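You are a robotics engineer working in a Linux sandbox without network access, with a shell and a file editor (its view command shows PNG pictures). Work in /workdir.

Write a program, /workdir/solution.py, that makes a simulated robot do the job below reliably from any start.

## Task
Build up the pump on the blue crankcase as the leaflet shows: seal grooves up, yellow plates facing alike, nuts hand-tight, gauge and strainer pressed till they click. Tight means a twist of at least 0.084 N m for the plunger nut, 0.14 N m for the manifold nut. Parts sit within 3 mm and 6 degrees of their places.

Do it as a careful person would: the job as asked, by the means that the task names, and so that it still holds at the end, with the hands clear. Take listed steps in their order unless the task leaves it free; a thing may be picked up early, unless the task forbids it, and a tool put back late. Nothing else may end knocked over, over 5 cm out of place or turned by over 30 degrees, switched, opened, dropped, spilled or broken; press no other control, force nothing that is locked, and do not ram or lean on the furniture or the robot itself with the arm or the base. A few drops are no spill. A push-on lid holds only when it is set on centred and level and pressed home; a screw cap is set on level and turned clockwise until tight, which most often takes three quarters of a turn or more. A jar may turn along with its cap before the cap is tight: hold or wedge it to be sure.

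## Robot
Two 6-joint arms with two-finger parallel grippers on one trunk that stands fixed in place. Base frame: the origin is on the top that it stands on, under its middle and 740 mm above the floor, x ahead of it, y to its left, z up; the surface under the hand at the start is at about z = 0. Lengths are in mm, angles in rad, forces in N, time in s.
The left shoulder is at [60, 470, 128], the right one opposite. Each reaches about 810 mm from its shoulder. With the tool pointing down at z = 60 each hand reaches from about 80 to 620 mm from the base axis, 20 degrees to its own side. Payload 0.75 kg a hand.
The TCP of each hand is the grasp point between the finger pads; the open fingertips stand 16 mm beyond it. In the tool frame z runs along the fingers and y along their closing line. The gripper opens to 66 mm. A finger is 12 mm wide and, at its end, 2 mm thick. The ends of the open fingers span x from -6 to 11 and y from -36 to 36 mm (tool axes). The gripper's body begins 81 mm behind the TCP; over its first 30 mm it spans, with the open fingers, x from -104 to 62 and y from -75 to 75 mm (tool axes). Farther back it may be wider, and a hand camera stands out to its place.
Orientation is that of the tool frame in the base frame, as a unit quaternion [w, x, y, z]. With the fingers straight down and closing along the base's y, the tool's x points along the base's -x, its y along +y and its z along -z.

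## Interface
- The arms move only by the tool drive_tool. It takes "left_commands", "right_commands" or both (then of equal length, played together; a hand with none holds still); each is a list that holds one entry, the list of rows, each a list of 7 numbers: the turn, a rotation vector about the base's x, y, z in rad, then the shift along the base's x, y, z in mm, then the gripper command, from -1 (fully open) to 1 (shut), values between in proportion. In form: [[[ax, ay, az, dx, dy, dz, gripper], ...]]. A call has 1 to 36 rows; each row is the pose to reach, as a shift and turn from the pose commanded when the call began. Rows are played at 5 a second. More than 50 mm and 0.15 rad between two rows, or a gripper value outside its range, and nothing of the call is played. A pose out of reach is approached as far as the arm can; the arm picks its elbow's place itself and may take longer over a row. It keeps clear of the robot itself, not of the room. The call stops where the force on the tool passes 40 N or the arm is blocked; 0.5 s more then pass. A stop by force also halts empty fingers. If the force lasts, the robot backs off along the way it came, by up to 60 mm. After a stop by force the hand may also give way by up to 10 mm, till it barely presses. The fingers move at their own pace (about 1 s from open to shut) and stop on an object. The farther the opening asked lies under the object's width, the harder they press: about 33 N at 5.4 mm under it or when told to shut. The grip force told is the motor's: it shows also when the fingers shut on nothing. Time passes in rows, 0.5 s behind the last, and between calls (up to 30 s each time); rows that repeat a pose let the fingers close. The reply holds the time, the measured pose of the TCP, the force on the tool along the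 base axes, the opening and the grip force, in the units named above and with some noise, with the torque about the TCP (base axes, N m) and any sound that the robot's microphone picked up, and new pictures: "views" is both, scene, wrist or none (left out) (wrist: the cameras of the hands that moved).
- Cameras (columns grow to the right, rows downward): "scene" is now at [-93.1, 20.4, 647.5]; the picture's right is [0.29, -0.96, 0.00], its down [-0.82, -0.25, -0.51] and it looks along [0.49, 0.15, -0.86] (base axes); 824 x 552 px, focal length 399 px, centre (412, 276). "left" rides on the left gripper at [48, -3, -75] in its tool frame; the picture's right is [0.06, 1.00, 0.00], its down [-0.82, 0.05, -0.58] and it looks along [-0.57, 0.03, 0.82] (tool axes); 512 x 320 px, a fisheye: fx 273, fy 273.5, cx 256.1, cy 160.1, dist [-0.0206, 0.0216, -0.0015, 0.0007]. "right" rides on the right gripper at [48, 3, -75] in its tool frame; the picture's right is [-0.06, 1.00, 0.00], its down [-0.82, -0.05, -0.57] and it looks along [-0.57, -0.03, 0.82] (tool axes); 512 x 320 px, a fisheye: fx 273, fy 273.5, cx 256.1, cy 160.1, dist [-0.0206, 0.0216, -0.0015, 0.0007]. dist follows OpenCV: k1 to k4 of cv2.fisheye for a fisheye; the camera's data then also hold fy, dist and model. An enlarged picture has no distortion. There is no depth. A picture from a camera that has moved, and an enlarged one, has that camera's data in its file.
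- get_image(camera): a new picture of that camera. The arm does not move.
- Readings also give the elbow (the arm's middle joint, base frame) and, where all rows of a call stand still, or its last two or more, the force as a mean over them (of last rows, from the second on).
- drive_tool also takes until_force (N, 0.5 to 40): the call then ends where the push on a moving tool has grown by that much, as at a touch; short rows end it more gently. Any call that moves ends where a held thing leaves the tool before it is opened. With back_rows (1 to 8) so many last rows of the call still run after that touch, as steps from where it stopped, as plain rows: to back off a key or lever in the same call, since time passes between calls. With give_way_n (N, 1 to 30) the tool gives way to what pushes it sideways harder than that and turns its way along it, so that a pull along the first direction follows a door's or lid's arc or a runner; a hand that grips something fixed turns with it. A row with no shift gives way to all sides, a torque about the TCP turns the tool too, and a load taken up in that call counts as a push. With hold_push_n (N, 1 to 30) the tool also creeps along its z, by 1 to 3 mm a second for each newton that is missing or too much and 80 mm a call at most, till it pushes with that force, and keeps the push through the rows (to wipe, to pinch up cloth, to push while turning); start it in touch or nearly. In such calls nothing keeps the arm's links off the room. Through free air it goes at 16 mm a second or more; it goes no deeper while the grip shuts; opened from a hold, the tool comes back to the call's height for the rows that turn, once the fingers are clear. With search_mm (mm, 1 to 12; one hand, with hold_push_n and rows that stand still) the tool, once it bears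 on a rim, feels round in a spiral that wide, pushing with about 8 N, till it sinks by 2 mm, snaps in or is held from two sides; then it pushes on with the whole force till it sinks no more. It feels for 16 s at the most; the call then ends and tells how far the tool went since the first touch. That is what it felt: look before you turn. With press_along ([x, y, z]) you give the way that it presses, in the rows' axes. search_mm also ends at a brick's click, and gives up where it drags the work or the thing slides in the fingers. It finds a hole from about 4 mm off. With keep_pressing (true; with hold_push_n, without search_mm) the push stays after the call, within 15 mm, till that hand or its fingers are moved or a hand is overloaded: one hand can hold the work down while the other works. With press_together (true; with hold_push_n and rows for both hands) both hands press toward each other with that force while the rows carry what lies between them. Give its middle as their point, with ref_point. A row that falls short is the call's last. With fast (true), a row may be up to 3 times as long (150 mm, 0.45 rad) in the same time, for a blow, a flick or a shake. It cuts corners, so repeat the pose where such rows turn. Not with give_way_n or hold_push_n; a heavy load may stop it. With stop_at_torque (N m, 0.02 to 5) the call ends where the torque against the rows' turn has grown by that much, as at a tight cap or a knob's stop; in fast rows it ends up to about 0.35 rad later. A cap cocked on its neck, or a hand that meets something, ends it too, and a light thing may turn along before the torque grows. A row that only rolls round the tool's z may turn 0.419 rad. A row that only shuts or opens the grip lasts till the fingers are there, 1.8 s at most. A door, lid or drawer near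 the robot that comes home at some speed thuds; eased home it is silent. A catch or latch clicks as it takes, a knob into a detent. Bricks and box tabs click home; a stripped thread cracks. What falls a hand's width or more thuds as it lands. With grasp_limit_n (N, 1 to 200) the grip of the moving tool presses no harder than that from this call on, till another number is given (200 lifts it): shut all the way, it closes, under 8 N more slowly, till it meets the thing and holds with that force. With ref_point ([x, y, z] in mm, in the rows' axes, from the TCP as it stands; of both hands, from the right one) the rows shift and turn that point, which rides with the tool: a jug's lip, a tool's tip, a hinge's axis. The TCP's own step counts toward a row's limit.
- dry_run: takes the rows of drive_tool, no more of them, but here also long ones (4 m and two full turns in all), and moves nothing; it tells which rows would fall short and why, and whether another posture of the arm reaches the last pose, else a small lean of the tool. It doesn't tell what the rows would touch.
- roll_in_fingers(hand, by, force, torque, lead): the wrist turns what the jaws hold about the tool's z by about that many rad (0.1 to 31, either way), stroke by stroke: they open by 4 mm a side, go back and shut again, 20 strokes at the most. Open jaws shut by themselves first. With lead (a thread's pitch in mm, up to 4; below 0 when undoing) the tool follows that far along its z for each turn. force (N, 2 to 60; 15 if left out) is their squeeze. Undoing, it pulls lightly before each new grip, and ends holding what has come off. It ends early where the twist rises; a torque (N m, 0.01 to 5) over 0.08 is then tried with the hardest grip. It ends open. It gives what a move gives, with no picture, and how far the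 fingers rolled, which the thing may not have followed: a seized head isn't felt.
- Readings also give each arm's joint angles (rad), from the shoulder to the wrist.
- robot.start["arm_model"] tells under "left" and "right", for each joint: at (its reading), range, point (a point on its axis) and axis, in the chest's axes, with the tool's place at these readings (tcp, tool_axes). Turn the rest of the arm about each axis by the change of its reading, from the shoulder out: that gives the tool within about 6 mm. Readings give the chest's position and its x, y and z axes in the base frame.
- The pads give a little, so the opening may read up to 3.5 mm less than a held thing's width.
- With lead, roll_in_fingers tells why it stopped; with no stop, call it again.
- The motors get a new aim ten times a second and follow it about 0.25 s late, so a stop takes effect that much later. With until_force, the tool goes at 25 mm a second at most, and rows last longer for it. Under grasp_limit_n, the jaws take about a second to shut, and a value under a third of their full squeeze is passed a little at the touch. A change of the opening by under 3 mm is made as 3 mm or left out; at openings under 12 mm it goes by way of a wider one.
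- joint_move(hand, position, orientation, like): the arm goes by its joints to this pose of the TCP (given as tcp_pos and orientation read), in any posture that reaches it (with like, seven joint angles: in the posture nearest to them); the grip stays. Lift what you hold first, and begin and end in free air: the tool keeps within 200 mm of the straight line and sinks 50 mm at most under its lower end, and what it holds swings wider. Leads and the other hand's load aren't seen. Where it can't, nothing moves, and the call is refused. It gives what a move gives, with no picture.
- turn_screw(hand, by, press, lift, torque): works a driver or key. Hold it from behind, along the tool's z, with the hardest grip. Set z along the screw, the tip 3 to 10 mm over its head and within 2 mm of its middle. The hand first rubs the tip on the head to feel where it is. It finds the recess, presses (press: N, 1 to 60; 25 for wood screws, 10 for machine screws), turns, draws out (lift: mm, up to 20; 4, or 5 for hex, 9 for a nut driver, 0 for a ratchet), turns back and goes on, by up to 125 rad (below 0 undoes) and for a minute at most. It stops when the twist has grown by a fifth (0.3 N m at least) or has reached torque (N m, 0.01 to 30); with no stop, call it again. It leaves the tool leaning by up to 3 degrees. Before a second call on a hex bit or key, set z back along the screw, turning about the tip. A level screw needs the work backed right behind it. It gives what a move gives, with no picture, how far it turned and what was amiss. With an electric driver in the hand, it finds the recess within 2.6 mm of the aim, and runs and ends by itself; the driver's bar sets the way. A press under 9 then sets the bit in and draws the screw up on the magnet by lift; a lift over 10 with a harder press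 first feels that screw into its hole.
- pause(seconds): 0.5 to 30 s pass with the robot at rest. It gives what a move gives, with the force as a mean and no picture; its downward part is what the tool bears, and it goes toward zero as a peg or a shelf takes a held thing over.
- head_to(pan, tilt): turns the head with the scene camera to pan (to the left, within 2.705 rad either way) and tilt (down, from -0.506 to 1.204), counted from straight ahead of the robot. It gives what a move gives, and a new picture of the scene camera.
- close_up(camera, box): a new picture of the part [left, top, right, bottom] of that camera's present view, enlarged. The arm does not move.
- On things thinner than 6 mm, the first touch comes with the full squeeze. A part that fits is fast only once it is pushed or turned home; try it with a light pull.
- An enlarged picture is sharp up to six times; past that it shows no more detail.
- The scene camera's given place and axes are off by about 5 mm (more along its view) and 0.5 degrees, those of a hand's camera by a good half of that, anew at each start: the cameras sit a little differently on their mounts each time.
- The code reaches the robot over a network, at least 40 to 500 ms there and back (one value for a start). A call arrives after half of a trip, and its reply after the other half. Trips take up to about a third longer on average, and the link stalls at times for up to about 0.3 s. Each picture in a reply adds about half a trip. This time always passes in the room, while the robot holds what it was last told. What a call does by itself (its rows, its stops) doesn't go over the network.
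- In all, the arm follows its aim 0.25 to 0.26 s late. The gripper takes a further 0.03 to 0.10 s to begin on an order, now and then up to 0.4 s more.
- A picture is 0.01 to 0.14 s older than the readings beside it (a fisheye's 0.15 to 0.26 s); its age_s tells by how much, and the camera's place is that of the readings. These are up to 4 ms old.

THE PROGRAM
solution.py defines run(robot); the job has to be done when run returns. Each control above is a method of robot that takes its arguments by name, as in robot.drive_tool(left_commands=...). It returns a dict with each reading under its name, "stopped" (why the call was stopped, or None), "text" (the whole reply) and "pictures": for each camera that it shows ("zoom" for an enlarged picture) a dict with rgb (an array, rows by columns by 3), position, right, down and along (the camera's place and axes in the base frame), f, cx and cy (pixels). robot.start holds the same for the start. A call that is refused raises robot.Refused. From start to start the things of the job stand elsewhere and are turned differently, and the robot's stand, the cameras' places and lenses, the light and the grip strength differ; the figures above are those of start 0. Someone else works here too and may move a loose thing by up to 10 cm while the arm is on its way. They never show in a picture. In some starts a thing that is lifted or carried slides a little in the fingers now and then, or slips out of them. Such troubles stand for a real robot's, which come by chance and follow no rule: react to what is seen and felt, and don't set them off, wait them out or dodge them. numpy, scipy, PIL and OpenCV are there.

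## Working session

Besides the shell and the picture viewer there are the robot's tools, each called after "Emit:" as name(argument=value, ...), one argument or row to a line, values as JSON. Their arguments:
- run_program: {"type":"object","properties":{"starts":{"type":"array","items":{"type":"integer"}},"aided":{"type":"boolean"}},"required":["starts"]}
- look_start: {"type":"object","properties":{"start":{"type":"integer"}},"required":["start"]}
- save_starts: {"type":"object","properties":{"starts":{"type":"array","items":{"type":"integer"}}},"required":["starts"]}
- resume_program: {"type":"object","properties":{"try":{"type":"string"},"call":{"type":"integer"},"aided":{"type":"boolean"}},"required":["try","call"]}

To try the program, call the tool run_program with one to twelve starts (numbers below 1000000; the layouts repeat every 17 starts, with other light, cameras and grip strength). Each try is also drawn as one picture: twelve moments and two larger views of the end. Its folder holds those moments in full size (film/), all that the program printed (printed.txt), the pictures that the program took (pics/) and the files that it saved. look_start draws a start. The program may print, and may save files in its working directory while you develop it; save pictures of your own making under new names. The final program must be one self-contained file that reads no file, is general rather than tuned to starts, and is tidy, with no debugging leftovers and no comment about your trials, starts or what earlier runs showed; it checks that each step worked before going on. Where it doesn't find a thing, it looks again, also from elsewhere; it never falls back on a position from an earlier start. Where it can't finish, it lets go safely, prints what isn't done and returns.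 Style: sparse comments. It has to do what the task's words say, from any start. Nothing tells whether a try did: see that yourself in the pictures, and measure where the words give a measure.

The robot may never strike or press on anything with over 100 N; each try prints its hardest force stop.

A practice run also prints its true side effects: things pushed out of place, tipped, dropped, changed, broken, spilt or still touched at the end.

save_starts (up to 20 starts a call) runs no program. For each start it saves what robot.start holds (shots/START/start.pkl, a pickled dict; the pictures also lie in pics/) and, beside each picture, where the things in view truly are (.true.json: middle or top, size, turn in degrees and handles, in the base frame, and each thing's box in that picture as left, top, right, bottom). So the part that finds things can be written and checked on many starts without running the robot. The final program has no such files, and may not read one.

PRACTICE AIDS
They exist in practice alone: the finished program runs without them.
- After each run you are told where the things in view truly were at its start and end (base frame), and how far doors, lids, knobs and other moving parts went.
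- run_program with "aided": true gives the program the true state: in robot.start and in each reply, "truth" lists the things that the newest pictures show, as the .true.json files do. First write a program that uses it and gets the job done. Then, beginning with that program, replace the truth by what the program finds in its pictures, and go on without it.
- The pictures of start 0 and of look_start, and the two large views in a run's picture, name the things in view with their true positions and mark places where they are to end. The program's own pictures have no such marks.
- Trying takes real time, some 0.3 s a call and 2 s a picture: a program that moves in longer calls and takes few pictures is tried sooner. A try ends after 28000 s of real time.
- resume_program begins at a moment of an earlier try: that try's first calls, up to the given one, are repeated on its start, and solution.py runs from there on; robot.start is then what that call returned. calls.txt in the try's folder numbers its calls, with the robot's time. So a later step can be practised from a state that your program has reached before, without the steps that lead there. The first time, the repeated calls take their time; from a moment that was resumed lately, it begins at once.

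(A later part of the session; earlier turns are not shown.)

```bash
cd /workdir && cat dev/p1_core.py dev/p2_parts.py
```

```text
"""Builds the plunger pump on the blue crankcase. Lengths in mm, angles in rad."""
import itertools
import re

import cv2
import numpy as np
from scipy.spatial.transform import Rotation

UP = np.array([0.0, 0.0, 1.0])
SPINS = np.arange(24) * np.pi / 12


class Trouble(Exception):
    """A step did not work."""


# ---------------------------------------------------------------- frames

def vec(*values):
    return np.array(values, float)


def norm(v):
    return float(np.linalg.norm(v))


def unit(v):
    return v / (norm(v) + 1e-18)


def wrap(angle, period=2 * np.pi):
    return (angle + period / 2) % period - period / 2


def rot_x(a):
    return np.array([[1, 0, 0], [0, np.cos(a), -np.sin(a)], [0, np.sin(a), np.cos(a)]])


def rot_y(a):
    return np.array([[np.cos(a), 0, np.sin(a)], [0, 1, 0], [-np.sin(a), 0, np.cos(a)]])


def rot_z(a):
    return np.array([[np.cos(a), -np.sin(a), 0], [np.sin(a), np.cos(a), 0], [0, 0, 1]])


def turn(w):
    return cv2.Rodrigues(np.array(w, float))[0]


def turn_of(R):
    axis, cosine = vec(R[2, 1] - R[1, 2], R[0, 2] - R[2, 0], R[1, 0] - R[0, 1]) / 2, (np.trace(R) - 1) / 2
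    return unit(axis) * np.arctan2(norm(axis), cosine) if cosine > -0.9 else Rotation.from_matrix(R).as_rotvec()


def turn_onto(a, b):
    """The least rotation that takes direction a to direction b."""
    axis = np.cross(a, b)
    return turn(unit(axis) * np.arctan2(norm(axis), a @ b))


def frame(p=(0, 0, 0), R=np.eye(3)):
    T = np.eye(4)
    T[:3, :3], T[:3, 3] = R, p
    return T


def inv(T):
    return frame(-T[:3, :3].T @ T[:3, 3], T[:3, :3].T)


def carry(T, points):
    return np.asarray(points, float) @ T[:3, :3].T + T[:3, 3]


def shifted(T, by):
    return frame(T[:3, 3] + by, T[:3, :3])


def spun(pose, angles):
    return [pose @ frame(R=rot_z(angle)) for angle in angles]


def nudge(x):
    return frame(x[:3], turn(x[3:]))


def nudge_of(T):
    return np.r_[T[:3, 3], turn_of(T[:3, :3])]


def yaw_of(T):
    return float(np.arctan2(T[1, 0], T[0, 0]))


def tilt_of(T):
    return float(np.arccos(np.clip(T[2, 2], -1, 1)))


def facing(yaw, pitch=0.0, roll=0.0):
    """Tool axes with the fingers down and the camera looking along yaw; pitch lowers the camera's side."""
    return rot_z(yaw) @ np.diag([-1.0, 1.0, -1.0]) @ rot_y(-pitch) @ rot_x(roll)


# ---------------------------------------------------------------- shapes

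class Shape:
    """Edges to look for, and the solids that may hide them."""

    def __init__(self):
        self.points, self.tangents = np.zeros((0, 3)), np.zeros((0, 3))
        self.posts, self.blocks, self.domes = [], [], []

    def add(self, points, tangents):
        self.points, self.tangents = np.vstack([self.points, points]), np.vstack([self.tangents, tangents])
        return self

    def ring(self, r, z, at=(0, 0), count=36):
        a = (np.arange(count) + 0.5) * 2 * np.pi / count
        c, s = np.cos(a), np.sin(a)
        return self.add(np.c_[at[0] + r * c, at[1] + r * s, z + 0 * a], np.c_[-s, c, 0 * a])

    def line(self, a, b, gap=4.0):
        a, b = np.array(a, float), np.array(b, float)
        count = max(2, round(norm(b - a) / gap))
        t = (np.arange(count)[:, None] + 0.5) / count
        return self.add(a + (b - a) * t, np.tile(unit(b - a), (count, 1)))

    def outline(self, half_x, half_y, z, corner, gap=4.0):
        for s in (-1, 1):
            self.line((s * half_x, corner - half_y, z), (s * half_x, half_y - corner, z), gap)
            self.line((corner - half_x, s * half_y, z), (half_x - corner, s * half_y, z), gap)
        return self

    def post(self, r, z0, z1, at=(0, 0), sides=0):
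        """An upright cylinder; sides is the number of edge points on each flank."""
        self.posts.append((at[0], at[1], r, z0, z1, sides))
        return self

    def hexagon(self, across, z0, z1):
        """A prism with flats toward +y and -y."""
        corners = [across / np.sqrt(3) * vec(np.cos(a), np.sin(a), 0) for a in np.arange(7) * np.pi / 3]
        for a, b in zip(corners, corners[1:]):
            self.line(a + z0 * UP, b + z0 * UP, across / 9).line(a + z0 * UP, a + (z1 - 0.7) * UP, (z1 - z0) / 5)
            self.line(a + (z1 - 0.35) * UP, b + (z1 - 0.35) * UP, across / 9)
        return self.post(across / 2, z0, z1 - 0.5)

    def dome(self, r, z, rise):
        self.domes.append((r, z, rise))
        return self.post(0.85 * r, z, z + 0.5 * rise).post(0.5 * r, z, z + 0.85 * rise)

    def block(self, low, high):
        self.blocks.append((np.array(low, float), np.array(high, float)))
        return self

    def join(self, other, at=(0, 0, 0), edges=True):
        if edges:
            self.add(other.points + at, other.tangents)
        for x, y, r, z0, z1, sides in other.posts:
            self.post(r, z0 + at[2], z1 + at[2], (x + at[0], y + at[1]), sides * edges)
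        for low, high in other.blocks:
            self.block(low + at, high + at)
        return self

    def squashed(self, scale):
        """Pressed along y to this share of its width, and bulging along x."""
        shape, stretch = Shape(), vec(1.25 - 0.25 * scale, scale, 1)
        shape.posts = [(x, y, r * scale, *rest) for x, y, r, *rest in self.posts]
        return shape.add(self.points * stretch, self.tangents * stretch)

    def clearance(self, points):
        """The least level distance from the points to the posts that stand higher than they are."""
        return min(np.min(np.hypot(points[:, 0] - x, points[:, 1] - y) - r, where=points[:, 2] < z1, initial=np.inf)
                   for x, y, r, _, z1, _ in self.posts)

    def hides(self, points, eye, slack=0.25):
        ray = eye - points + 1e-9
        hidden = np.zeros(len(points), bool)
        a = (ray[:, :2] ** 2).sum(1)
        for x, y, r, z0, z1, _ in self.posts:
            off = points[:, :2] - (x, y)
            b = (off * ray[:, :2]).sum(1)
            d = b * b - a * ((off ** 2).sum(1) - (r - slack) ** 2)
            root = np.sqrt(np.maximum(d, 0))
            t0, t1 = (z0 + slack - points[:, 2]) / ray[:, 2], (z1 - slack - points[:, 2]) / ray[:, 2]
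            enter = np.maximum(np.maximum((-b - root) / a, np.minimum(t0, t1)), 0)
            hidden |= (d > 0) & (np.minimum(np.minimum((root - b) / a, np.maximum(t0, t1)), 1) > enter)
        for low, high in self.blocks:
            t0, t1 = (low + slack - points) / ray, (high - slack - points) / ray
            hidden |= np.minimum(np.maximum(t0, t1).min(1), 1) > np.maximum(np.minimum(t0, t1).max(1), 0)
        return hidden

    def edges(self, eye):
        points, tangents = [self.points], [self.tangents]
        for x, y, r, z0, z1, sides in self.posts:
            away = np.hypot(eye[0] - x, eye[1] - y)
            if sides and away > 1.5 * r:
                for s in (-1, 1):
                    a = np.arctan2(eye[1] - y, eye[0] - x) + s * np.arccos(r / away)
                    z = z0 + (z1 - z0) * (np.arange(sides) + 0.5) / sides
                    points.append(np.c_[x + r * np.cos(a) + 0 * z, y + r * np.sin(a) + 0 * z, z])
                    tangents.append(np.tile(UP, (sides, 1)))
        for r, z, rise in self.domes:
            way = unit((eye - z * UP) / (r, r, rise))
            side = unit(np.cross(way, UP))
            a = np.linspace(0.25, np.pi - 0.25, 14)[:, None]
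            points.append((np.cos(a) * side + np.sin(a) * np.cross(side, way)) * (r, r, rise) + z * UP)
            tangents.append((np.cos(a) * np.cross(side, way) - np.sin(a) * side) * (r, r, rise))
        points, tangents = np.vstack(points), np.vstack(tangents)
        seen = ~self.hides(points, eye)
        return points[seen], tangents[seen]


def solids(shape, pose):
    """For each solid of a shape, the corners of its foot and of its top."""
    circle = np.c_[np.cos(np.arange(16) * np.pi / 8), np.sin(np.arange(16) * np.pi / 8)]
    outlines = [(circle * r + (x, y), z0, z1) for x, y, r, z0, z1, _ in shape.posts]
    outlines += [(np.array([(a[0], b[1]) for a in (low, high) for b in (low, high)]), low[2], high[2])
                 for low, high in shape.blocks]
    return [carry(pose, [(x, y, z) for x, y in outline for z in (z0, z1)]) for outline, z0, z1 in outlines]


# ---------------------------------------------------------------- pictures

def picture_pose(picture):
    u, _, v = np.linalg.svd(np.array([picture["right"], picture["down"], picture["along"]], float).T)
    return frame(picture["position"], u @ v)


def pick_up(image, uv):
    uv = np.atleast_2d(uv).astype(np.float32)
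    flat = uv[None] if uv.ndim == 2 else uv
    out = cv2.remap(image, flat[..., 0], flat[..., 1], cv2.INTER_LINEAR, borderMode=cv2.BORDER_REPLICATE)
    return out[0] if uv.ndim == 2 else out


def direction_field(image, floor=0.02):
    """Per pixel, the doubled edge direction, of length near 1 on a clear edge."""
    gx, gy = cv2.Sobel(image, -1, 1, 0) / 8, cv2.Sobel(image, -1, 0, 1) / 8
    xx, xy, yy = (gx * gx).sum(2), (gx * gy).sum(2), (gy * gy).sum(2)
    scale = xx + yy + floor ** 2
    return (xx - yy) / scale, 2 * xy / scale


class Fit:
    def __init__(self, pose, information, share, count):
        self.pose, self.information, self.share, self.count = pose, information, share, count
        self.merit = count * share ** 3


class View:
    """An undistorted picture and the pose of its camera."""

    def __init__(self, picture, pose=None, scale=1.0):
        self.rgb = cv2.resize(np.ascontiguousarray(picture["rgb"][..., :3]), None, fx=scale, fy=scale, interpolation=cv2.INTER_AREA)
        self.f, self.centre = scale * picture["f"], scale * vec(picture["cx"], picture["cy"]) - 0.5
        self.pose = picture_pose(picture) if pose is None else pose
        self.image = cv2.GaussianBlur(np.sqrt(self.rgb.astype(np.float32) / 255), (0, 0), 0.7)
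        self.open = np.zeros(self.rgb.shape[:2], np.float32)
        self.open[3:-3, 3:-3] = 1
        self.fields = {}

    @property
    def eye(self):
        return self.pose[:3, 3]

    def pixels(self, local):
        return self.f * local[..., :2] / np.maximum(local[..., 2:], 1e-3) + self.centre

    def project(self, points):
        return self.pixels(carry(inv(self.pose), points))

    def onto(self, uv, z):
        ray = self.pose[:3, :3] @ np.r_[(np.asarray(uv) - self.centre) / self.f, 1]
        return self.eye + ray * (z - self.eye[2]) / ray[2]

    def shows(self, uv):
        return pick_up(self.open, uv) > 0.99

    def cover(self, points, margin=3):
        """Marks the hull of these points as hidden."""
        uv = np.clip(self.project(points), -1e4, 1e4).astype(np.int32)
        hull = cv2.convexHull(uv)
        cv2.fillConvexPoly(self.open, hull, 0)
        cv2.polylines(self.open, [hull], True, 0, 2 * margin)
        self.fields = {}

    def from_above(self, image, low, size, z, cell):
        """The image as it falls on the plane z; rows run along y, columns along x."""
        K = np.array([[self.f, 0, self.centre[0]], [0, self.f, self.centre[1]], [0, 0, 1]])
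        H = K @ inv(self.pose)[:3] @ np.array([[cell, 0, low[0]], [0, cell, low[1]], [0, 0, z], [0, 0, 1]])
        return cv2.warpPerspective(image, H, tuple(int(s) for s in size), flags=cv2.INTER_LINEAR | cv2.WARP_INVERSE_MAP)

    def tints(self, table=None):
        """Per pixel, how much redder, yellower and brighter than the wood it is; table marks where wood is expected."""
        log = np.log(cv2.GaussianBlur(self.image, (0, 0), 0.5) + 0.02)
        tints = np.dstack([log[..., 0] - log[..., 1], log[..., 1] - log[..., 2], log.mean(2)])
        sample = tints[::3, ::3][(self.open if table is None else table)[::3, ::3] > 0]
        warm = sample[(sample[:, 0] > 0.02) & (sample[:, 1] > 0.07) & (sample[:, 2] > -0.8)]
        return self.without_tape(tints - np.median(warm if len(warm) > 50 else tints.reshape(-1, 3), axis=0))

    def without_tape(self, tints):
        """Makes long yellow strips look like wood. What touches them and is redder or greener stays."""
        green = tints[..., 0] < -0.2
        _, labels, boxes, _ = cv2.connectedComponentsWithStats(np.uint8((tints[..., 1] > 0.06) & ~green))
        scale, lengths = self.f / self.eye[2], np.hypot(boxes[:, 2], boxes[:, 3])
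        for label in np.nonzero((lengths > 60 * scale) & (boxes[:, 4] < 22 * scale * lengths))[0]:
            strip = labels == label
            redder = tints[..., 0] > np.median(tints[strip, 0]) + 0.03
            tints[(cv2.dilate(np.uint8(strip), np.ones((3, 3))) > 0) & ~redder & ~green & bool(label)] = 0
        return tints

    def trace(self, shape, pose):
        """The shape's visible edge points, their pixels and the edge normals there."""
        to_camera = inv(self.pose) @ pose
        points, tangents = shape.edges(inv(to_camera)[:3, 3])
        uv = self.pixels(carry(to_camera, points))
        along = self.pixels(carry(to_camera, points + 0.01 * tangents)) - uv
        along /= np.linalg.norm(along, axis=1, keepdims=True) + 1e-12
        return points, uv, np.c_[-along[:, 1], along[:, 0]]

    def search(self, shape, pose, radius, plane=None):
        """Slides the shape by up to radius mm, square to plane or to the view, to where its edges match best."""
        points, uv, normals = self.trace(shape, pose)
        depth = carry(inv(self.pose) @ pose, points)[:, 2].mean()
        shrink = 1.25 ** max(0, round(np.log(self.f / depth / 1.5) / np.log(1.25)))
        size = (np.array(self.rgb.shape[1::-1]) / shrink).astype(int)
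        scale = size / np.array(self.rgb.shape[1::-1])
        r = int(radius * self.f / depth / shrink) + 1
        if shrink not in self.fields:
            small = cv2.GaussianBlur(cv2.resize(self.image, size, interpolation=cv2.INTER_AREA), (0, 0), 0.7)
            clear = cv2.resize(self.open, size, interpolation=cv2.INTER_AREA)
            self.fields[shrink] = [cv2.GaussianBlur(field, (0, 0), 0.8) * clear for field in direction_field(small)]
        fields = [cv2.copyMakeBorder(field, *[2 * r + 2] * 4, cv2.BORDER_CONSTANT) for field in self.fields[shrink]]
        votes = np.zeros((2 * r + 1, 2 * r + 1), np.float32)
        for (u, v), (x, y) in zip(np.round((uv + 0.5) * scale - 0.5).astype(int) + r + 2, normals):
            if 0 <= u < fields[0].shape[1] - 2 * r and 0 <= v < fields[0].shape[0] - 2 * r:
                window = np.s_[v:v + 2 * r + 1, u:u + 2 * r + 1]
                votes += (x * x - y * y) * fields[0][window] + 2 * x * y * fields[1][window]
        row, column = np.unravel_index(votes.argmax(), votes.shape)
        slide = np.r_[(vec(column, row) - r) / scale * depth / self.f, 0]
        slide, sight = self.pose[:3, :3] @ slide, carry(pose, points).mean(0) - self.eye
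        return shifted(pose, slide if plane is None else slide - (sight + slide) * (slide @ plane) / ((sight + slide) @ plane))

    def nearest_edges(self, uv, normals, reach):
        steps = np.arange(-reach - 1, reach + 1.01, 0.5)
        line = uv[:, None] + steps[None, :, None] * normals[:, None]
        across = normals[:, None, ::-1] * (1.5, -1.5)
        profile = sum(pick_up(self.image, line + k * across) for k in (-1, 0, 1)) / 3
        slope, steps = np.linalg.norm(profile[:, 2:] - profile[:, :-2], axis=2), steps[1:-1]
        peak = (slope[:, 1:-1] > slope[:, 2:]) & (slope[:, 1:-1] >= slope[:, :-2])
        merit = peak * np.minimum(slope[:, 1:-1], 0.07) * np.exp(-0.5 * (steps[1:-1] / (0.7 * reach)) ** 2)
        k, i = np.arange(len(uv)), merit.argmax(1) + 1
        a, b, c = slope[k, i - 1], slope[k, i], slope[k, i + 1]
        offset = steps[i] + 0.25 * (a - c) / np.minimum(a - 2 * b + c, -1e-6)
        strength = np.clip((b - 0.012) / 0.03, 0, 1) * (merit.max(1) > 0)
        return np.where(strength > 0, offset, 0), strength

    def fit(self, shape, pose, spread, prior=None, reaches=(8, 5, 3, 2)):
        """Moves the pose till the shape's edges lie on the picture's; spread is the doubt about prior."""
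        prior = pose if prior is None else prior
        stiffness = np.diag(1 / np.array(spread, float) ** 2)
        for reach in reaches:
            points, uv, normals = self.trace(shape, pose)
            keep = self.shows(uv) if len(uv) else []
            if np.sum(keep) < 6:
                return Fit(pose, np.zeros((6, 6)), 0.0, 0)
            points, uv, normals = points[keep], uv[keep], normals[keep]
            offset, strength = self.nearest_edges(uv, normals, reach)
            goal, soft = (uv * normals).sum(1) + offset, max(0.6, reach / 4)
            for step in range(5):
                to_camera = inv(self.pose) @ pose
                local = carry(to_camera, points)
                miss = goal - (self.pixels(local) * normals).sum(1)
                pull = np.c_[normals, -(normals * local[:, :2]).sum(1) / local[:, 2]] * self.f / local[:, 2:]
                pull = pull @ to_camera[:3, :3]
                J = np.c_[pull, np.cross(points, pull)]
                weight = strength / (1 + (miss / (soft * max(1, 3 - step))) ** 2) / (2 * soft) ** 2
                information = J.T @ (J * weight[:, None])
                gradient = J.T @ (weight * miss) + stiffness @ nudge_of(inv(pose) @ prior)
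                pose = pose @ nudge(np.linalg.solve(information + stiffness, gradient))
        matched = strength * (np.abs(miss) < 1.2)
        return Fit(pose, information, float(matched.mean()), float(matched.sum()))

    def best_fit(self, shape, poses, spread):
        fits = [self.fit(shape, pose, spread, reaches=(14, 10, 6, 4, 3, 2)) for pose in poses]
        return max(fits, key=lambda fit: fit.count)

    def locate(self, shape, pose, radius, spread, turns=(0,), enough=0.7, plane=None):
        """Search and fit, from the pose turned (about plane or the view) by each of turns till one fits well."""
        best = None
        for angle in turns:
            axis = unit(pose[:3, 3] - self.eye) if plane is None else plane
            start = frame(pose[:3, 3], turn(angle * axis) @ pose[:3, :3])
            fit = self.fit(shape, self.search(shape, start, radius, plane), spread, reaches=(14, 10, 6, 4, 3, 2))
            best = fit if best is None or fit.count > best.count else best
            if best.share > enough:
                break
        return best


# ---------------------------------------------------------------- the pump

DECK, ROD_TOP, CROWN, STUD_TOP = 82.0, 121.4, 134.0, 146.3
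RODS, STUDS = (-42.0, 0.0, 42.0), (-76.0, 76.0)


def crankcase_shape():
    """The bare crankcase: y along the row of rods, the yellow plate toward -x."""
    shape = Shape().outline(25.7, 89.6, DECK, 6).outline(50, 115, 8, 4, gap=6)
    shape.block((-25.5, -89, 0), (25.5, 89, DECK - 1.2)).block((-45, -80, 0), (45, 80, 60))
    shape.block((-10, -115, 27), (10, 0, 52)).block((-50, -115, 0), (50, 115, 8))
    for x in (-38, 38):
        shape.post(7, 8, 14, (x, -103)).post(7, 8, 14, (x, 103))
    for y in RODS:
        shape.ring(12.5, DECK, (0, y), 24).ring(3, ROD_TOP, (0, y), 10).post(3.9, DECK - 2, ROD_TOP - 2, (0, y), 8)
    for y in STUDS:
        shape.ring(3, STUD_TOP, (0, y), 10).post(3.85, DECK, STUD_TOP - 3, (0, y), 12)
    return shape


def manifold_shape():
    """Lying along y as it sits on the pump: the red port toward -y."""
    shape = Shape().block((-19, -62, 0), (19, 62, 52)).block((-11.4, -76, 0), (11.4, 76, 52))
    shape.block((-22, -50, 28), (22, 50, 44))
    a = (np.arange(14) + 0.5) * np.pi / 14
    for s in (-1, 1):
        shape.ring(12.4, 52, (0, 21 * s), 28).ring(5.05, 52, (0, 21 * s), 16).ring(6.4, 52, (0, 21 * s), 16)
        shape.ring(4.4, 52, (0, 76 * s), 16).post(11.4, 0, 52, (0, 76 * s)).line((19.05 * s, -52, 52), (19.05 * s, 52, 52))
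        shape.add(np.c_[11.4 * np.cos(a), s * (76 + 11.4 * np.sin(a)), 52 + 0 * a], np.c_[-np.sin(a), s * np.cos(a), 0 * a])
        for x in (-11.4, 11.4):
            shape.line((x, 65 * s, 52), (x, 76 * s, 52), 3)
    return shape


def turned(rings, *posts):
    shape = Shape()
    for r, z in rings:
        shape.ring(r, z, count=int(np.clip(3 * r, 12, 36)))
    for r, z0, z1, sides in posts:
        shape.post(r, z0, z1, sides=sides)
    return shape


def dome_nut(across, height, r, rise):
    return Shape().hexagon(across, 0, height).ring(r, height).dome(r, height, rise)


def on_side(heading, slant=0.0):
    """The axes of a part that lies with its x up."""
    return rot_z(heading) @ rot_y(np.pi / 2 - slant) @ rot_z(np.pi)


class Kind:
    """A sort of part. It is gripped across width at the height hold, with the force squeeze, by a hand that may lean.

    Its bulk is at the height middle. On its side its axis rises by one of slants."""

    def __init__(self, name, colour, shape, width, height, hold, squeeze, lean=0.4, flats=0, middle=None, slants=(0,)):
        self.name, self.colour, self.shape, self.width, self.height = name, colour, shape, width, height
        self.hold, self.squeeze, self.lean, self.flats, self.slants = hold, squeeze, lean, flats, slants
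        self.middle, self.flat_down = middle or height / 2, rot_z(np.pi / 6 * (flats == 6))
        self.size = max(height, 2 * np.abs(shape.points[:, :2]).max())
        self.hull = np.vstack([*solids(shape, np.eye(4)), shape.points[::3] * (1, 1, 0)])

    def rested(self, spot, R):
        """Its pose on the table with these axes and its middle over the spot."""
        T = frame(spot, R) @ frame(-UP * self.middle)
        return shifted(T, -UP * carry(T, self.shape.points)[:, 2].min())

    def standing(self, spot, posture):
        spins = (0, 0.35, 0.7) if self.flats else (0,)
        return [self.rested(spot, rot_z(spin) @ rot_x(np.pi * (posture < 0))) for spin in spins]

    def lying(self, spot, headings):
        return [self.rested(spot, on_side(heading, slant) @ self.flat_down) for slant in self.slants for heading in headings]


OIL_SEAL = Kind("oil seal", "black", turned([(12, 8.54), (9.42, 9), (5.34, 9), (7.84, 8.3), (12, 0.6), (4.1, 0)], (12, 0, 8.4, 4)),
                24, 9, 6.2, 10)
PLUNGER = Kind("ceramic plunger", "white", turned([(8, 29), (7.2, 30), (4.23, 30), (8, 0.45), (7.6, 0), (4.5, 0)], (8, 0, 29, 10)),
               16, 30, 19, 20)
PLUNGER_NUT = Kind("plunger nut", "brass", dome_nut(13, 9.3, 6.2, 3.2), 13, 12.6, 5.5, 27, lean=0, flats=6)
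HOUSING = Kind("seal housing", "brass",
               turned([(14, 11.25), (13.32, 12), (8.35, 12), (14, 6.85), (14, 4), (14, 0.05), (9.68, 0)], (14, 0, 11.2, 4)),
               28, 12, 6.5, 20)
WATER_SEAL = Kind("water seal", "green",
                  turned([(12, 8.7), (11.38, 9.3), (8.9, 9.25), (8.09, 9.25), (11.9, 0.7), (8.09, 0)], (12, 0, 8.4, 4)),
                  24, 9.3, 5.8, 3.2)
MANIFOLD = Kind("pump manifold", "steel", manifold_shape(), 40, 52, 34, 200, flats=2)
CAP_NUT = Kind("manifold nut", "steel", dome_nut(19, 13.8, 8.9, 5.5), 19, 19.3, 6.5, 27, lean=0, flats=6)
GAUGE = Kind("gauge", "white",
             turned([(20.5, 41.05), (17.95, 41.6), (1.8, 40.1), (20.5, 37.55), (19.5, 22.5), (18, 21), (4.95, 7.45), (4.95, 6.35),
                     (4.95, 1), (3.95, 0)],
                    (19.5, 22.5, 37.3, 8), (20.5, 37.55, 40.9, 0), (18, 21, 30, 0), (7, 12.8, 22, 0), (4.95, 1, 12.3, 6)),
             40, 41.6, 32, 30, lean=0.8, middle=32, slants=(0, 0.654))
STRAINER = Kind("strainer", "blue", turned([(10.7, 12), (10.5, 33.5), (7.5, 33.5), (4.9, 0.8), (4.9, 5.4)],
                                           (11, 12.6, 33, 10), (4.9, 0, 12.4, 6)), 22, 33.5, 23, 30, lean=0.8, middle=23)
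KINDS = (OIL_SEAL, PLUNGER, PLUNGER_NUT, HOUSING, WATER_SEAL, MANIFOLD, CAP_NUT, GAUGE, STRAINER)
PLUGS = (GAUGE, STRAINER)
GROOVES = {OIL_SEAL: (6, 10), WATER_SEAL: (8.6, 10.2)}   # the radii between which a seal's face shows its groove


class Part:
    """A loose part; the origin of its pose is the middle of its foot. It may stand in for another in a plan."""

    def __init__(self, kind, pose, merit=1.0, instead=None):
        self.kind, self.pose, self.merit, self.instead = kind, pose, merit, instead
        self.failed, self.reversals = [], 0

    @property
    def middle(self):
        return carry(self.pose, UP * self.kind.middle)

    @property
    def posture(self):
        """1 upright, 0 on its side, -1 upside down."""
        return round(0.7 * self.pose[2, 2])

    @property
    def heading(self):
        return float(np.arctan2(self.pose[1, 2], self.pose[0, 2]))

    def level_pose(self):
        """The pose made to stand or lie exactly."""
        if self.posture:
            R = turn_onto(self.pose[:3, 2], self.posture * UP) @ self.pose[:3, :3]
        else:
            R = on_side(self.heading, min(self.kind.slants, key=lambda slant: abs(np.sin(slant) - self.pose[2, 2])))
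        return frame(self.middle, R) @ frame(-UP * self.kind.middle)


class Seat:
    """A part's place on the pump: its foot at the height z, with the fingers above floor.

    On the way down the foot meets its rod or hole at the height entry, and is surely on once it is bite lower.
    Fingertips that stand span apart press on its top."""

    def __init__(self, kind, y, z, floor, entry, bite, span=0.0):
        self.kind, self.y, self.z, self.floor, self.entry, self.bite, self.span = kind, y, z, floor, entry, bite, span
        self.pose, self.way = frame((0, y, z)), entry - z


SEATS = (*(Seat(OIL_SEAL, y, DECK - 9, DECK, ROD_TOP, 6, 19) for y in RODS),
         *(Seat(PLUNGER, y, DECK + 1, DECK, ROD_TOP, 6, 11) for y in RODS),
         *(Seat(PLUNGER_NUT, y, DECK + 31, DECK + 31, ROD_TOP, 0.5) for y in RODS),
         *(Seat(HOUSING, y, DECK, DECK, 123, 17, 20) for y in RODS),
         *(Seat(WATER_SEAL, y, DECK + 12, DECK + 12, 124, 7, 19) for y in RODS),
         Seat(MANIFOLD, 0, DECK, DECK, STUD_TOP, 8, 26),
         *(Seat(CAP_NUT, y, CROWN, CROWN, STUD_TOP, 3.5) for y in STUDS),
         Seat(STRAINER, 21, CROWN - 12, CROWN, CROWN, 3.5, 16),
         Seat(GAUGE, -21, CROWN - 12.3, CROWN, CROWN, 3.5, 26))


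def unlike_wood(tints):
    red, yellow, bright = np.moveaxis(tints, -1, 0)
    return (np.abs(red) > 0.045) | (np.abs(yellow) > 0.075) | (bright < -0.42)


def blueness(image):
    return image[..., 2] - np.maximum(image[..., 0], image[..., 1] - 0.02)
```

```bash
cd /workdir && cat dev/p3_arm.py
```

```text
# ---------------------------------------------------------------- arms

UPPER_ARM, ELBOW_OFFSET, FOREARM, HAND = 305.85, 0.19596, 300.0, 199.8
JOINT_LOW = vec(-3.0, -1.75, 0.5, -2.6, 0.25, -2.93)
JOINT_HIGH = vec(3.0, 1.17, 3.0, 2.6, 2.12, 2.93)
JOINT_STIFFNESS = vec(50, 135, 170, 65, 80, 17) * 1000   # N mm / rad
JOINT_STICTION = vec(5.5, 9.5, 6, 1.9, 2.3, 5) / 1000    # how far a joint trails its aim
JOINT_JITTER = vec(2.2, 2.5, 2.5, 1.2, 1.5, 2) / 1000    # the scatter that moving a joint adds
TIP = 16.0
WIDEST = 66.0
SHORT, SLIPPED, FIRM = "out of reach", "left the tool", "tight"   # why a move ends
# One finger's cross-sections from tip to root: z, x from, x to, y from, y to (y outward from its pad).
FINGER = ((16.2, -1.5, 8.5, 0, 2.5), (-17, -13.5, 15.5, 3, 17), (-31, -18, 19, 4, 22), (-48, -25, 29, 6, 27), (-67, -25, 29, 6, 27))


def grip_for(width):
    return np.clip(1 - 2 * width / WIDEST, -1, 1)


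def finger_corners(width, side, sections):
    return np.array([(x, side * (width / 2 + y), z) for z, x0, x1, y0, y1 in sections for x in (x0, x1) for y in (y0, y1)])


def box_points(low, high, gap=6):
    axes = [np.linspace(a, b, int(np.ceil((b - a) / gap)) + 1) for a, b in zip(low, high)]
    grid = np.stack(np.meshgrid(*axes), -1).reshape(-1, 3)
    return grid[((grid == low) | (grid == high)).any(1)]


def finger_points(width, gap=4):
    points = []
    for z in np.arange(TIP, -67, -gap):
        x0, x1, y0, y1 = (np.interp(-z, [-s[0] for s in FINGER], [s[k] for s in FINGER]) for k in (1, 2, 3, 4))
        points += [(x, side * (width / 2 + y), z) for side in (-1, 1) for x in np.linspace(x0, x1, 5) for y in (y0, y1)]
    return np.array(points)


# The rail, the body, the camera, the bracket opposite it, and the wrist.
HAND_POINTS = np.vstack([
    box_points((-16, -75, -95), (21, 75, -67)), box_points((-32, -40, -110), (32, 40, -67), 9),
    box_points((30, -12, -100), (63, 12, -70)), box_points((-104, -26, -135), (-32, 26, -83), 9),
    box_points((-40, -40, -230), (40, 40, -110), 20)])
# What the robot keeps away from the foot of its arm.
HAND_BODY = np.vstack([box_points((-30, -75, -95), (30, 75, -67), 30), box_points((-10, -30, -60), (10, 30, TIP), 40)])


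def finger_edges(width):
    shape = Shape()
    for side in (-1, 1):
        def at(x, y, z):
            return x, side * (width / 2 + y), z
        shape.line(at(8.7, 2.93, 14.57), at(12.46, 11.01, -4), 1.0)
        shape.line(at(7.8, -0.08, 16.18), at(-0.6, -0.1, 16.18), 0.7)
        shape.line(at(-1.6, -0.05, 15.4), at(-8.63, 1.92, -4), 1.0)
    return shape


class Arm:
    """One arm: its kinematics, their calibration by the hand camera, and moves that allow for stiction."""

    def __init__(self, link, name):
        self.link, self.name = link, name
        self.sign = -1 if name == "left" else 1
        self.shoulder = vec(60, -470 * self.sign, 128)
        s = -self.sign
        axes = np.array([[0.0594 * s, 0.9982, 0.0009 * s], [-0.8168, 0.0491 * s, -0.5748], [-0.5738, 0.0334 * s, 0.8183]])
        self.mount = picture_pose(dict(position=(47.55, -2.82 * s, -74.97), right=axes[0], down=axes[1], along=axes[2]))
        self.lens = link.robot.start["pictures"][name]
        # Joint zeros, joint flex, camera mount (shift, turn), shoulder place.
        self.errors = np.zeros(19)
        self.doubt = np.diag(np.r_[[0.025] * 6, [0.003] * 2, [0.006] * 2, [2.5] * 3, [0.005] * 3, 6, 6, 3] ** 2)
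        self.grip = -1.0
        self.read()
        self.aim = self.q.copy()

    # Kinematics as the readings have them.

    def forward(self, q):
        swing = rot_z(self.sign * q[0])
        forearm = swing @ rot_y(q[1] + q[2])
        R = forearm @ rot_z(self.sign * q[3]) @ rot_y(q[4]) @ rot_z(self.sign * q[5])
        wrist = self.shoulder + swing @ rot_y(q[1] + ELBOW_OFFSET)[:, 2] * UPPER_ARM + forearm[:, 2] * FOREARM
        return frame(wrist + R[:, 2] * HAND, R)

    def inverse(self, T):
        """Joint angles for a pose; out of reach, those of the stretched arm."""
        w = T[:3, 3] - T[:3, 2] * HAND - self.shoulder
        bend = np.arccos(np.clip((w @ w - UPPER_ARM ** 2 - FOREARM ** 2) / (2 * UPPER_ARM * FOREARM), -1, 1))
        lean = np.arctan2(np.hypot(w[0], w[1]), w[2])
        lean -= np.arctan2(FOREARM * np.sin(bend), UPPER_ARM + FOREARM * np.cos(bend))
        swing = np.arctan2(w[1], w[0])
        M = (rot_z(swing) @ rot_y(lean + bend)).T @ T[:3, :3]
        return vec(self.sign * swing, lean - ELBOW_OFFSET, bend + ELBOW_OFFSET, self.sign * np.arctan2(M[1, 2], M[0, 2]),
                   np.arccos(np.clip(M[2, 2], -1, 1)), self.sign * np.arctan2(M[2, 1], -M[2, 0]))

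    def jacobian(self, q):
        T = self.forward(q)
        moved = [self.forward(q + 1e-5 * e) for e in np.eye(6)]
        return np.array([np.r_[M[:3, 3] - T[:3, 3], turn_of(M[:3, :3] @ T[:3, :3].T)] for M in moved]).T / 1e-5

    # Kinematics with the errors found so far.

    def slip(self, q, errors):
        forearm = rot_y(q[1] + q[2])
        wrist = forearm @ rot_z(self.sign * q[3])
        moment = np.cross((wrist @ rot_y(q[4]))[:, 2], -0.9 * UP)
        elbow = moment[1] + 4.7 * np.sin(q[1] + q[2])
        load = vec(elbow + 8.2 * np.sin(q[1] + ELBOW_OFFSET), elbow, self.sign * moment @ forearm[:, 2], moment @ wrist[:, 1])
        return errors[:6] + np.r_[0, errors[6:10] * load, 0]

    def tool(self, q=None, errors=None):
        q, errors = self.q if q is None else q, self.errors if errors is None else errors
        return shifted(self.forward(q + self.slip(q, errors)), errors[16:])

    def camera(self, q=None, errors=None):
        errors = self.errors if errors is None else errors
        return self.tool(q, errors) @ shifted(self.mount, errors[10:13]) @ frame(R=turn(errors[13:16]))

    def joints(self, T):
        q = self.inverse(shifted(T, -self.errors[16:]))
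        return q - self.slip(q - self.slip(q, self.errors), self.errors)

    def margin(self, T):
        """How far the pose is from the arm's limits, in rad; 100 mm from its own foot count as one."""
        q = self.joints(T)
        body = carry(self.forward(q), HAND_BODY)
        from_foot = np.maximum(np.linalg.norm(body[:, :2] - self.shoulder[:2], axis=1) - 108, body[:, 2] - 170)
        return min((q - JOINT_LOW).min(), (JOINT_HIGH - q).min(), from_foot.min() / 100)

    def reaches(self, T, spare=0.0):
        return self.margin(T) > spare

    def learn(self, predict, seen, information, floor):
        """Kalman update from a thing's pose in the camera; predict gives that pose for a set of errors."""
        noise = np.linalg.inv(information + 1e-4 * np.eye(6)) + np.diag(np.array(floor, float) ** 2)
        errors = self.errors
        for _ in range(2):
            miss = nudge_of(inv(seen) @ predict(errors))
            H = np.array([nudge_of(inv(seen) @ predict(errors + 1e-5 * e)) - miss for e in np.eye(19)]).T / 1e-5
            gain = self.doubt @ H.T @ np.linalg.inv(H @ self.doubt @ H.T + noise)
            errors = self.errors + gain @ (H @ (errors - self.errors) - miss)
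        self.errors, self.doubt = errors, self.doubt - gain @ H @ self.doubt

    # Readings.

    def reading(self, what):
        return self.link.reply[f"{self.name}_{what}"]

    def read(self):
        """Joint angles, refined by the finer reading of the tool's pose."""
        q = np.delete(np.array(self.reading("joint angles"), float), 2)
        w, x, y, z = self.reading("orientation")
        T, weight = self.forward(q), vec(10, 10, 10, 1000, 1000, 1000)
        miss = np.r_[self.reading("tcp_pos") - T[:3, 3], turn_of(Rotation.from_quat([x, y, z, w]).as_matrix() @ T[:3, :3].T)]
        A = np.vstack([self.jacobian(q) * weight[:, None], 1000 * np.eye(6)])
        self.q = q + np.linalg.lstsq(A, np.r_[miss * weight, np.zeros(6)], rcond=None)[0]
        self.width = float(self.reading("gripper_width"))

    def look(self, point, radius):
        """An enlarged hand picture that holds the ball of this radius round the point, at up to 5 pixels to the mm."""
        x, y, z = carry(inv(self.camera()), point)
        off_axis = np.arctan2(np.hypot(x, y), z)
        u, v = vec(self.lens["cx"], self.lens["cy"]) + self.lens["f"] * off_axis * unit(vec(x, y))
        rows, columns = self.lens["rgb"].shape[:2]
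        half = np.clip(self.lens["f"] * np.arctan2(radius, norm((x, y, z))) + max(0, -v), 42, 215)
        u, v = np.clip(u, half, columns - half), np.clip(v, 4, rows - 4)
        box = [int(u - half), int(v - 4), int(u + half), int(v + 4)]
        picture = self.link.ask("close_up", camera=self.name, box=box)["pictures"]["zoom"]
        q = self.inverse(picture_pose(picture) @ inv(self.mount))
        view = View(picture, self.camera(q), min(1, 5 * norm((x, y, z)) / picture["f"]))
        view.q, view.tool = q, self.tool(q)
        return view

    def learn_mount(self, view):
        """Learns where the camera sits from the empty fingers in its picture."""
        sight, spread = unit(carry(view.tool, TIP * UP) - view.eye), (3, 3, 3, 0.004, 0.004, 0.004)
        fits = [view.locate(finger_edges(self.width), shifted(view.tool, far * sight), 11, spread) for far in (0, -4, 4, -8, 8)]
        fit = max(fits, key=lambda fit: fit.count)
        if fit.share > 0.85:
            self.learn(lambda errors: inv(self.camera(view.q, errors)) @ self.tool(view.q, errors),
                       inv(view.pose) @ fit.pose, fit.information, (0.3, 0.3, 0.3, 0.01, 0.01, 0.01))

    def mask_fingers(self, view, width=None):
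        for side in (-1, 1):
            for k in range(3):
                corners = finger_corners(self.width if width is None else width, side, FINGER[k:k + 2])
                view.cover(carry(view.tool, corners), margin=int(3 + view.f / 150))

    # Motion.

    def play(self, aims, grips=None, **options):
        """Plays joint aims as rows of drive_tool. Returns why it was stopped, if it was."""
        grips, shortfalls = [self.grip] * len(aims) if grips is None else grips, 0
        while aims and shortfalls < 8:
            start, rows = self.forward(self.aim), []
            for aim, grip in zip(aims[:36], grips):
                T = self.forward(aim)
                w = turn_of(T[:3, :3] @ start[:3, :3].T)
                rows.append([*map(float, w), *map(float, T[:3, 3] - start[:3, 3]), float(grip)])
                if norm(w) > 2.8:
                    break
            self.link.call("drive_tool", **{f"{self.name}_commands": [rows]}, views="none", **options)
            short = re.search(SHORT + r".*?row (\d+)", self.link.reply.get("text", ""))
            played = int(np.clip(int(short[1]), 1, len(rows))) if short else len(rows)
            self.aim, self.grip = aims[played - 1], grips[played - 1]
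            aims, grips = aims[played:], grips[played:]
            if self.link.reply.get("stopped"):
                self.aim = self.q.copy()
                return self.link.reply["stopped"]
            if short:
                self.aim, shortfalls = self.q.copy(), shortfalls + 1
                bridge = self.spaced(aims[:1])[:-1]
                aims, grips = bridge + aims, [self.grip] * len(bridge) + grips
        return SHORT if shortfalls else None

    def bearing(self, point):
        return float(np.arctan2(point[1] - self.shoulder[1], point[0] - self.shoulder[0]))

    def leant(self, T, spare=0.05):
        """The pose, with the hand leant toward the shoulder as far as it takes to reach it; else None."""
        axis = rot_z(self.bearing(T[:3, 3]))[:, 1]
        for lean in np.arange(0, 1.2, 0.06):
            for sign in (-1, 1):
                pose = frame(T[:3, 3], turn(sign * lean * axis) @ T[:3, :3])
                if self.reaches(pose, spare):
                    return pose
        return None

    def path(self, start, goal, pace):
        """Joint angles along an arc round the shoulder; the wrist rolls the way its joint allows."""
        first, last = self.joints(start), self.joints(goal)
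        ways = [self.bearing(T[:3, 3]) for T in (start, goal)]
        a, b = (frame(R=rot_z(-way)) @ shifted(T, -self.shoulder) for way, T in zip(ways, (start, goal)))
        swing = turn_of(turn_onto(a[:3, 2], b[:3, 2]))
        count = max(norm(goal[:3, 3] - start[:3, 3]) / pace, np.abs(last - first).max() / 0.1, 1)
        count = int(np.ceil(1.3 * count + 1 if pace > 10 else count))
        shares = np.arange(1, count + 1) / count
        path = []
        for t in shares - (pace > 10) * 0.6 * np.sin(2 * np.pi * shares) / (2 * np.pi):
            T = frame(a[:3, 3] + t * (b[:3, 3] - a[:3, 3]), turn(t * swing) @ a[:3, :3])
            T = frame(self.shoulder, rot_z(ways[0] + t * (ways[1] - ways[0]))) @ T
            leant = self.leant(T, 0.0) if self.joints(T)[2] < JOINT_LOW[2] else None
            q = self.joints(T if leant is None else leant)
            path.append(np.r_[q[:5], first[5] + t * (last[5] - first[5])])
        return path

    def spaced(self, aims):
        """Adds rows in between wherever two aims lie too far apart for one row."""
        out, last = [], self.aim
        for aim in aims:
            for count in itertools.count(int(np.abs(aim - last).max() / 0.2) + 1):
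                rows = np.linspace(last, aim, count + 1)
                steps = [nudge_of(inv(self.forward(a)) @ self.forward(b)) for a, b in zip(rows, rows[1:])]
                if all(norm(step[:3]) < 46 and norm(step[3:]) < 0.138 for step in steps):
                    break
            out, last = out + list(rows[1:]), aim
        return out

    def move(self, *goals, pace=32.0, rest=0, free=True):
        """Moves through poses. With free, nothing should be touched."""
        path, start = [], self.tool()
        for goal in goals:
            path += self.path(start, goal, pace)
            start = goal
        self.follow(path, rest, free)

    def follow(self, path, rest, free, width=None):
        """Leads each joint along the path by as much as it lags. With width, the fingers first open to that."""
        aims, way, before, last = [], np.zeros(6), self.q.copy(), self.q.copy()
        for q, ahead in zip(path, path[2:] + path[-1:] * 2):
            moving = np.abs(ahead - last) > 0.0015
            way, last = np.where(moving, np.sign(ahead - last), way), np.where(moving, q, last)
            aims.append(q + way * JOINT_STICTION)
        aims = [self.aim] * (width is not None) + self.spaced(aims) + aims[-1:] * rest
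        stopped = self.play(aims, None if width is None else [grip_for(width)] * len(aims))
        if stopped and stopped != SHORT and free:
            raise Trouble(f"the {self.name} arm was {stopped}")
        if stopped and free and norm(self.miss(self.tool(path[-1]), 0 * UP)[:3]) > 20:
            raise Trouble(f"the {self.name} arm falls short")
        if free and not stopped:
            self.learn_lag(before, way, np.abs(path[-1] - before) > 0.03)

    def learn_lag(self, before, way, slid=False):
        """Puts each joint's aim where its lag shows it to be: the true aim can't be read."""
        slid = slid | ((self.q - before) * way > 0.0012)
        error = self.q + way * JOINT_STICTION - self.aim
        trailing = self.aim + np.where(np.abs(error) > 0.006, 0.85, 0.4) * error
        stuck = np.clip(self.aim, self.q - 0.75 * JOINT_STICTION, self.q + 0.75 * JOINT_STICTION)
        self.aim = np.where(slid, trailing, stuck)

    def miss(self, goal, point):
        """The shift of a point of the tool, and the turn, that are left to the goal."""
        T = self.tool()
        return np.r_[carry(goal, point) - carry(T, point), turn_of(goal[:3, :3] @ T[:3, :3].T)]

    def lever(self, point):
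        J = self.jacobian(self.q)
        J[:3] += np.cross(J[3:].T, self.tool()[:3, :3] @ point).T
        return J

    def inch(self, goal, point, leeway, free=True):
        """A small step toward the goal, by those joints that make it with the least jitter."""
        leeway = leeway * (1, 1, 0.8, 0.6, 0.6, 0.6)
        J, miss = self.lever(point) / leeway[:, None], self.miss(goal, point) / leeway
        best, least = None, np.inf
        for chosen in list(itertools.product((0, 1), repeat=6))[1:]:
            step = np.linalg.lstsq(J * chosen, miss, rcond=None)[0] * chosen
            cost = norm(J @ step - miss) ** 2 + norm(J * chosen * JOINT_JITTER) ** 2
            if cost < least:
                best, least = step, cost
        before, way = self.q.copy(), np.sign(best)
        stopped = self.play(self.spaced([self.q + best + way * JOINT_STICTION]) + [self.q + best + way * JOINT_STICTION])
        if free and not stopped:
            self.learn_lag(before, way)
        return stopped

    def settle(self, goal, point, leeway, tries=8):
        """Inches till a point of the tool is within the leeway: level, in height, in tilt and in yaw."""
        leeway = np.repeat(leeway, (2, 1, 2, 1))
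        for k in range(tries + 1):
            miss = self.miss(goal, point) / leeway
            if max(norm(miss[:2]), abs(miss[2]), norm(miss[3:5]), abs(miss[5])) < 1 + 0.12 * max(0, k - 2):
                say("    settled", k, miss * leeway * (1, 1, 1, 1e3, 1e3, 1e3))  #DBG
                return True
            if k == tries or self.inch(goal, point, leeway):
                say("    NOT settled", k, miss * leeway * (1, 1, 1, 1e3, 1e3, 1e3))  #DBG
                return False

    def lower(self, goal, point, leeway):
        """Inches down, pushing with a few newtons at most. Returns the height left to go."""
        leeway, stalled = np.repeat(leeway, (2, 1, 2, 1)), 0
        left = -self.miss(goal, point)[2]
        while left > 0.8 and stalled < 3:
            step = min(left, 3) + 2.5 * stalled
            if self.inch(shifted(goal, (left - step) * UP), point, leeway, free=False):
                stalled = 3
            before, left = left, -self.miss(goal, point)[2]
            stalled = stalled + 1 if before - left < 0.5 else 0
            say("    lower", self.miss(goal, point)[:3], self.reading("wrist_force"))  #DBG
        return left

    def strain(self, force, point):
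        """How far the aims must lead the joints for a point of the tool to push down with this force."""
        torque = self.lever(point)[2] * -force
        return torque / JOINT_STIFFNESS + np.clip(torque / JOINT_STIFFNESS, -0.5 * JOINT_STICTION, 0.5 * JOINT_STICTION)

    def press(self, force, point):
        """Pushes down with about this force, then rests."""
        lead = self.strain(force, point)
        count = int(force / 2.5) + 1
        self.play([self.q + lead * k / count for k in range(1, count + 1)] + [self.q + lead] * 3)
        say("    press", force, self.reading("wrist_force"), self.tool()[:3, 3], self.link.clicks)  #DBG
        self.play(self.spaced([self.q.copy()]))

    def jaws(self, width, rows=1, **options):
        """Works the fingers, with the arm at rest where it is."""
        aims = self.spaced([self.q.copy()]) + [self.q.copy()] * rows
        self.play(aims, [self.grip] * (len(aims) - rows) + [grip_for(width)] * rows, **options)


class Link:
    """The robot, its latest readings, the clicks that it has heard, and its two arms."""

    def __init__(self, robot):
        self.robot, self.reply, self.clicks = robot, robot.start, 0
        self.arms = [Arm(self, "left"), Arm(self, "right")]

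    def ask(self, control, **arguments):
        try:
            reply = getattr(self.robot, control)(**arguments)
        except self.robot.Refused as refusal:
            raise Trouble(f"{control} was refused: {refusal}") from refusal
        self.clicks += any(sound in reply.get("text", "") for sound in ("click", "snap"))
        return reply

    def call(self, control, **arguments):
        self.reply = self.ask(control, **arguments)
        for arm in self.arms:
            arm.read()
```

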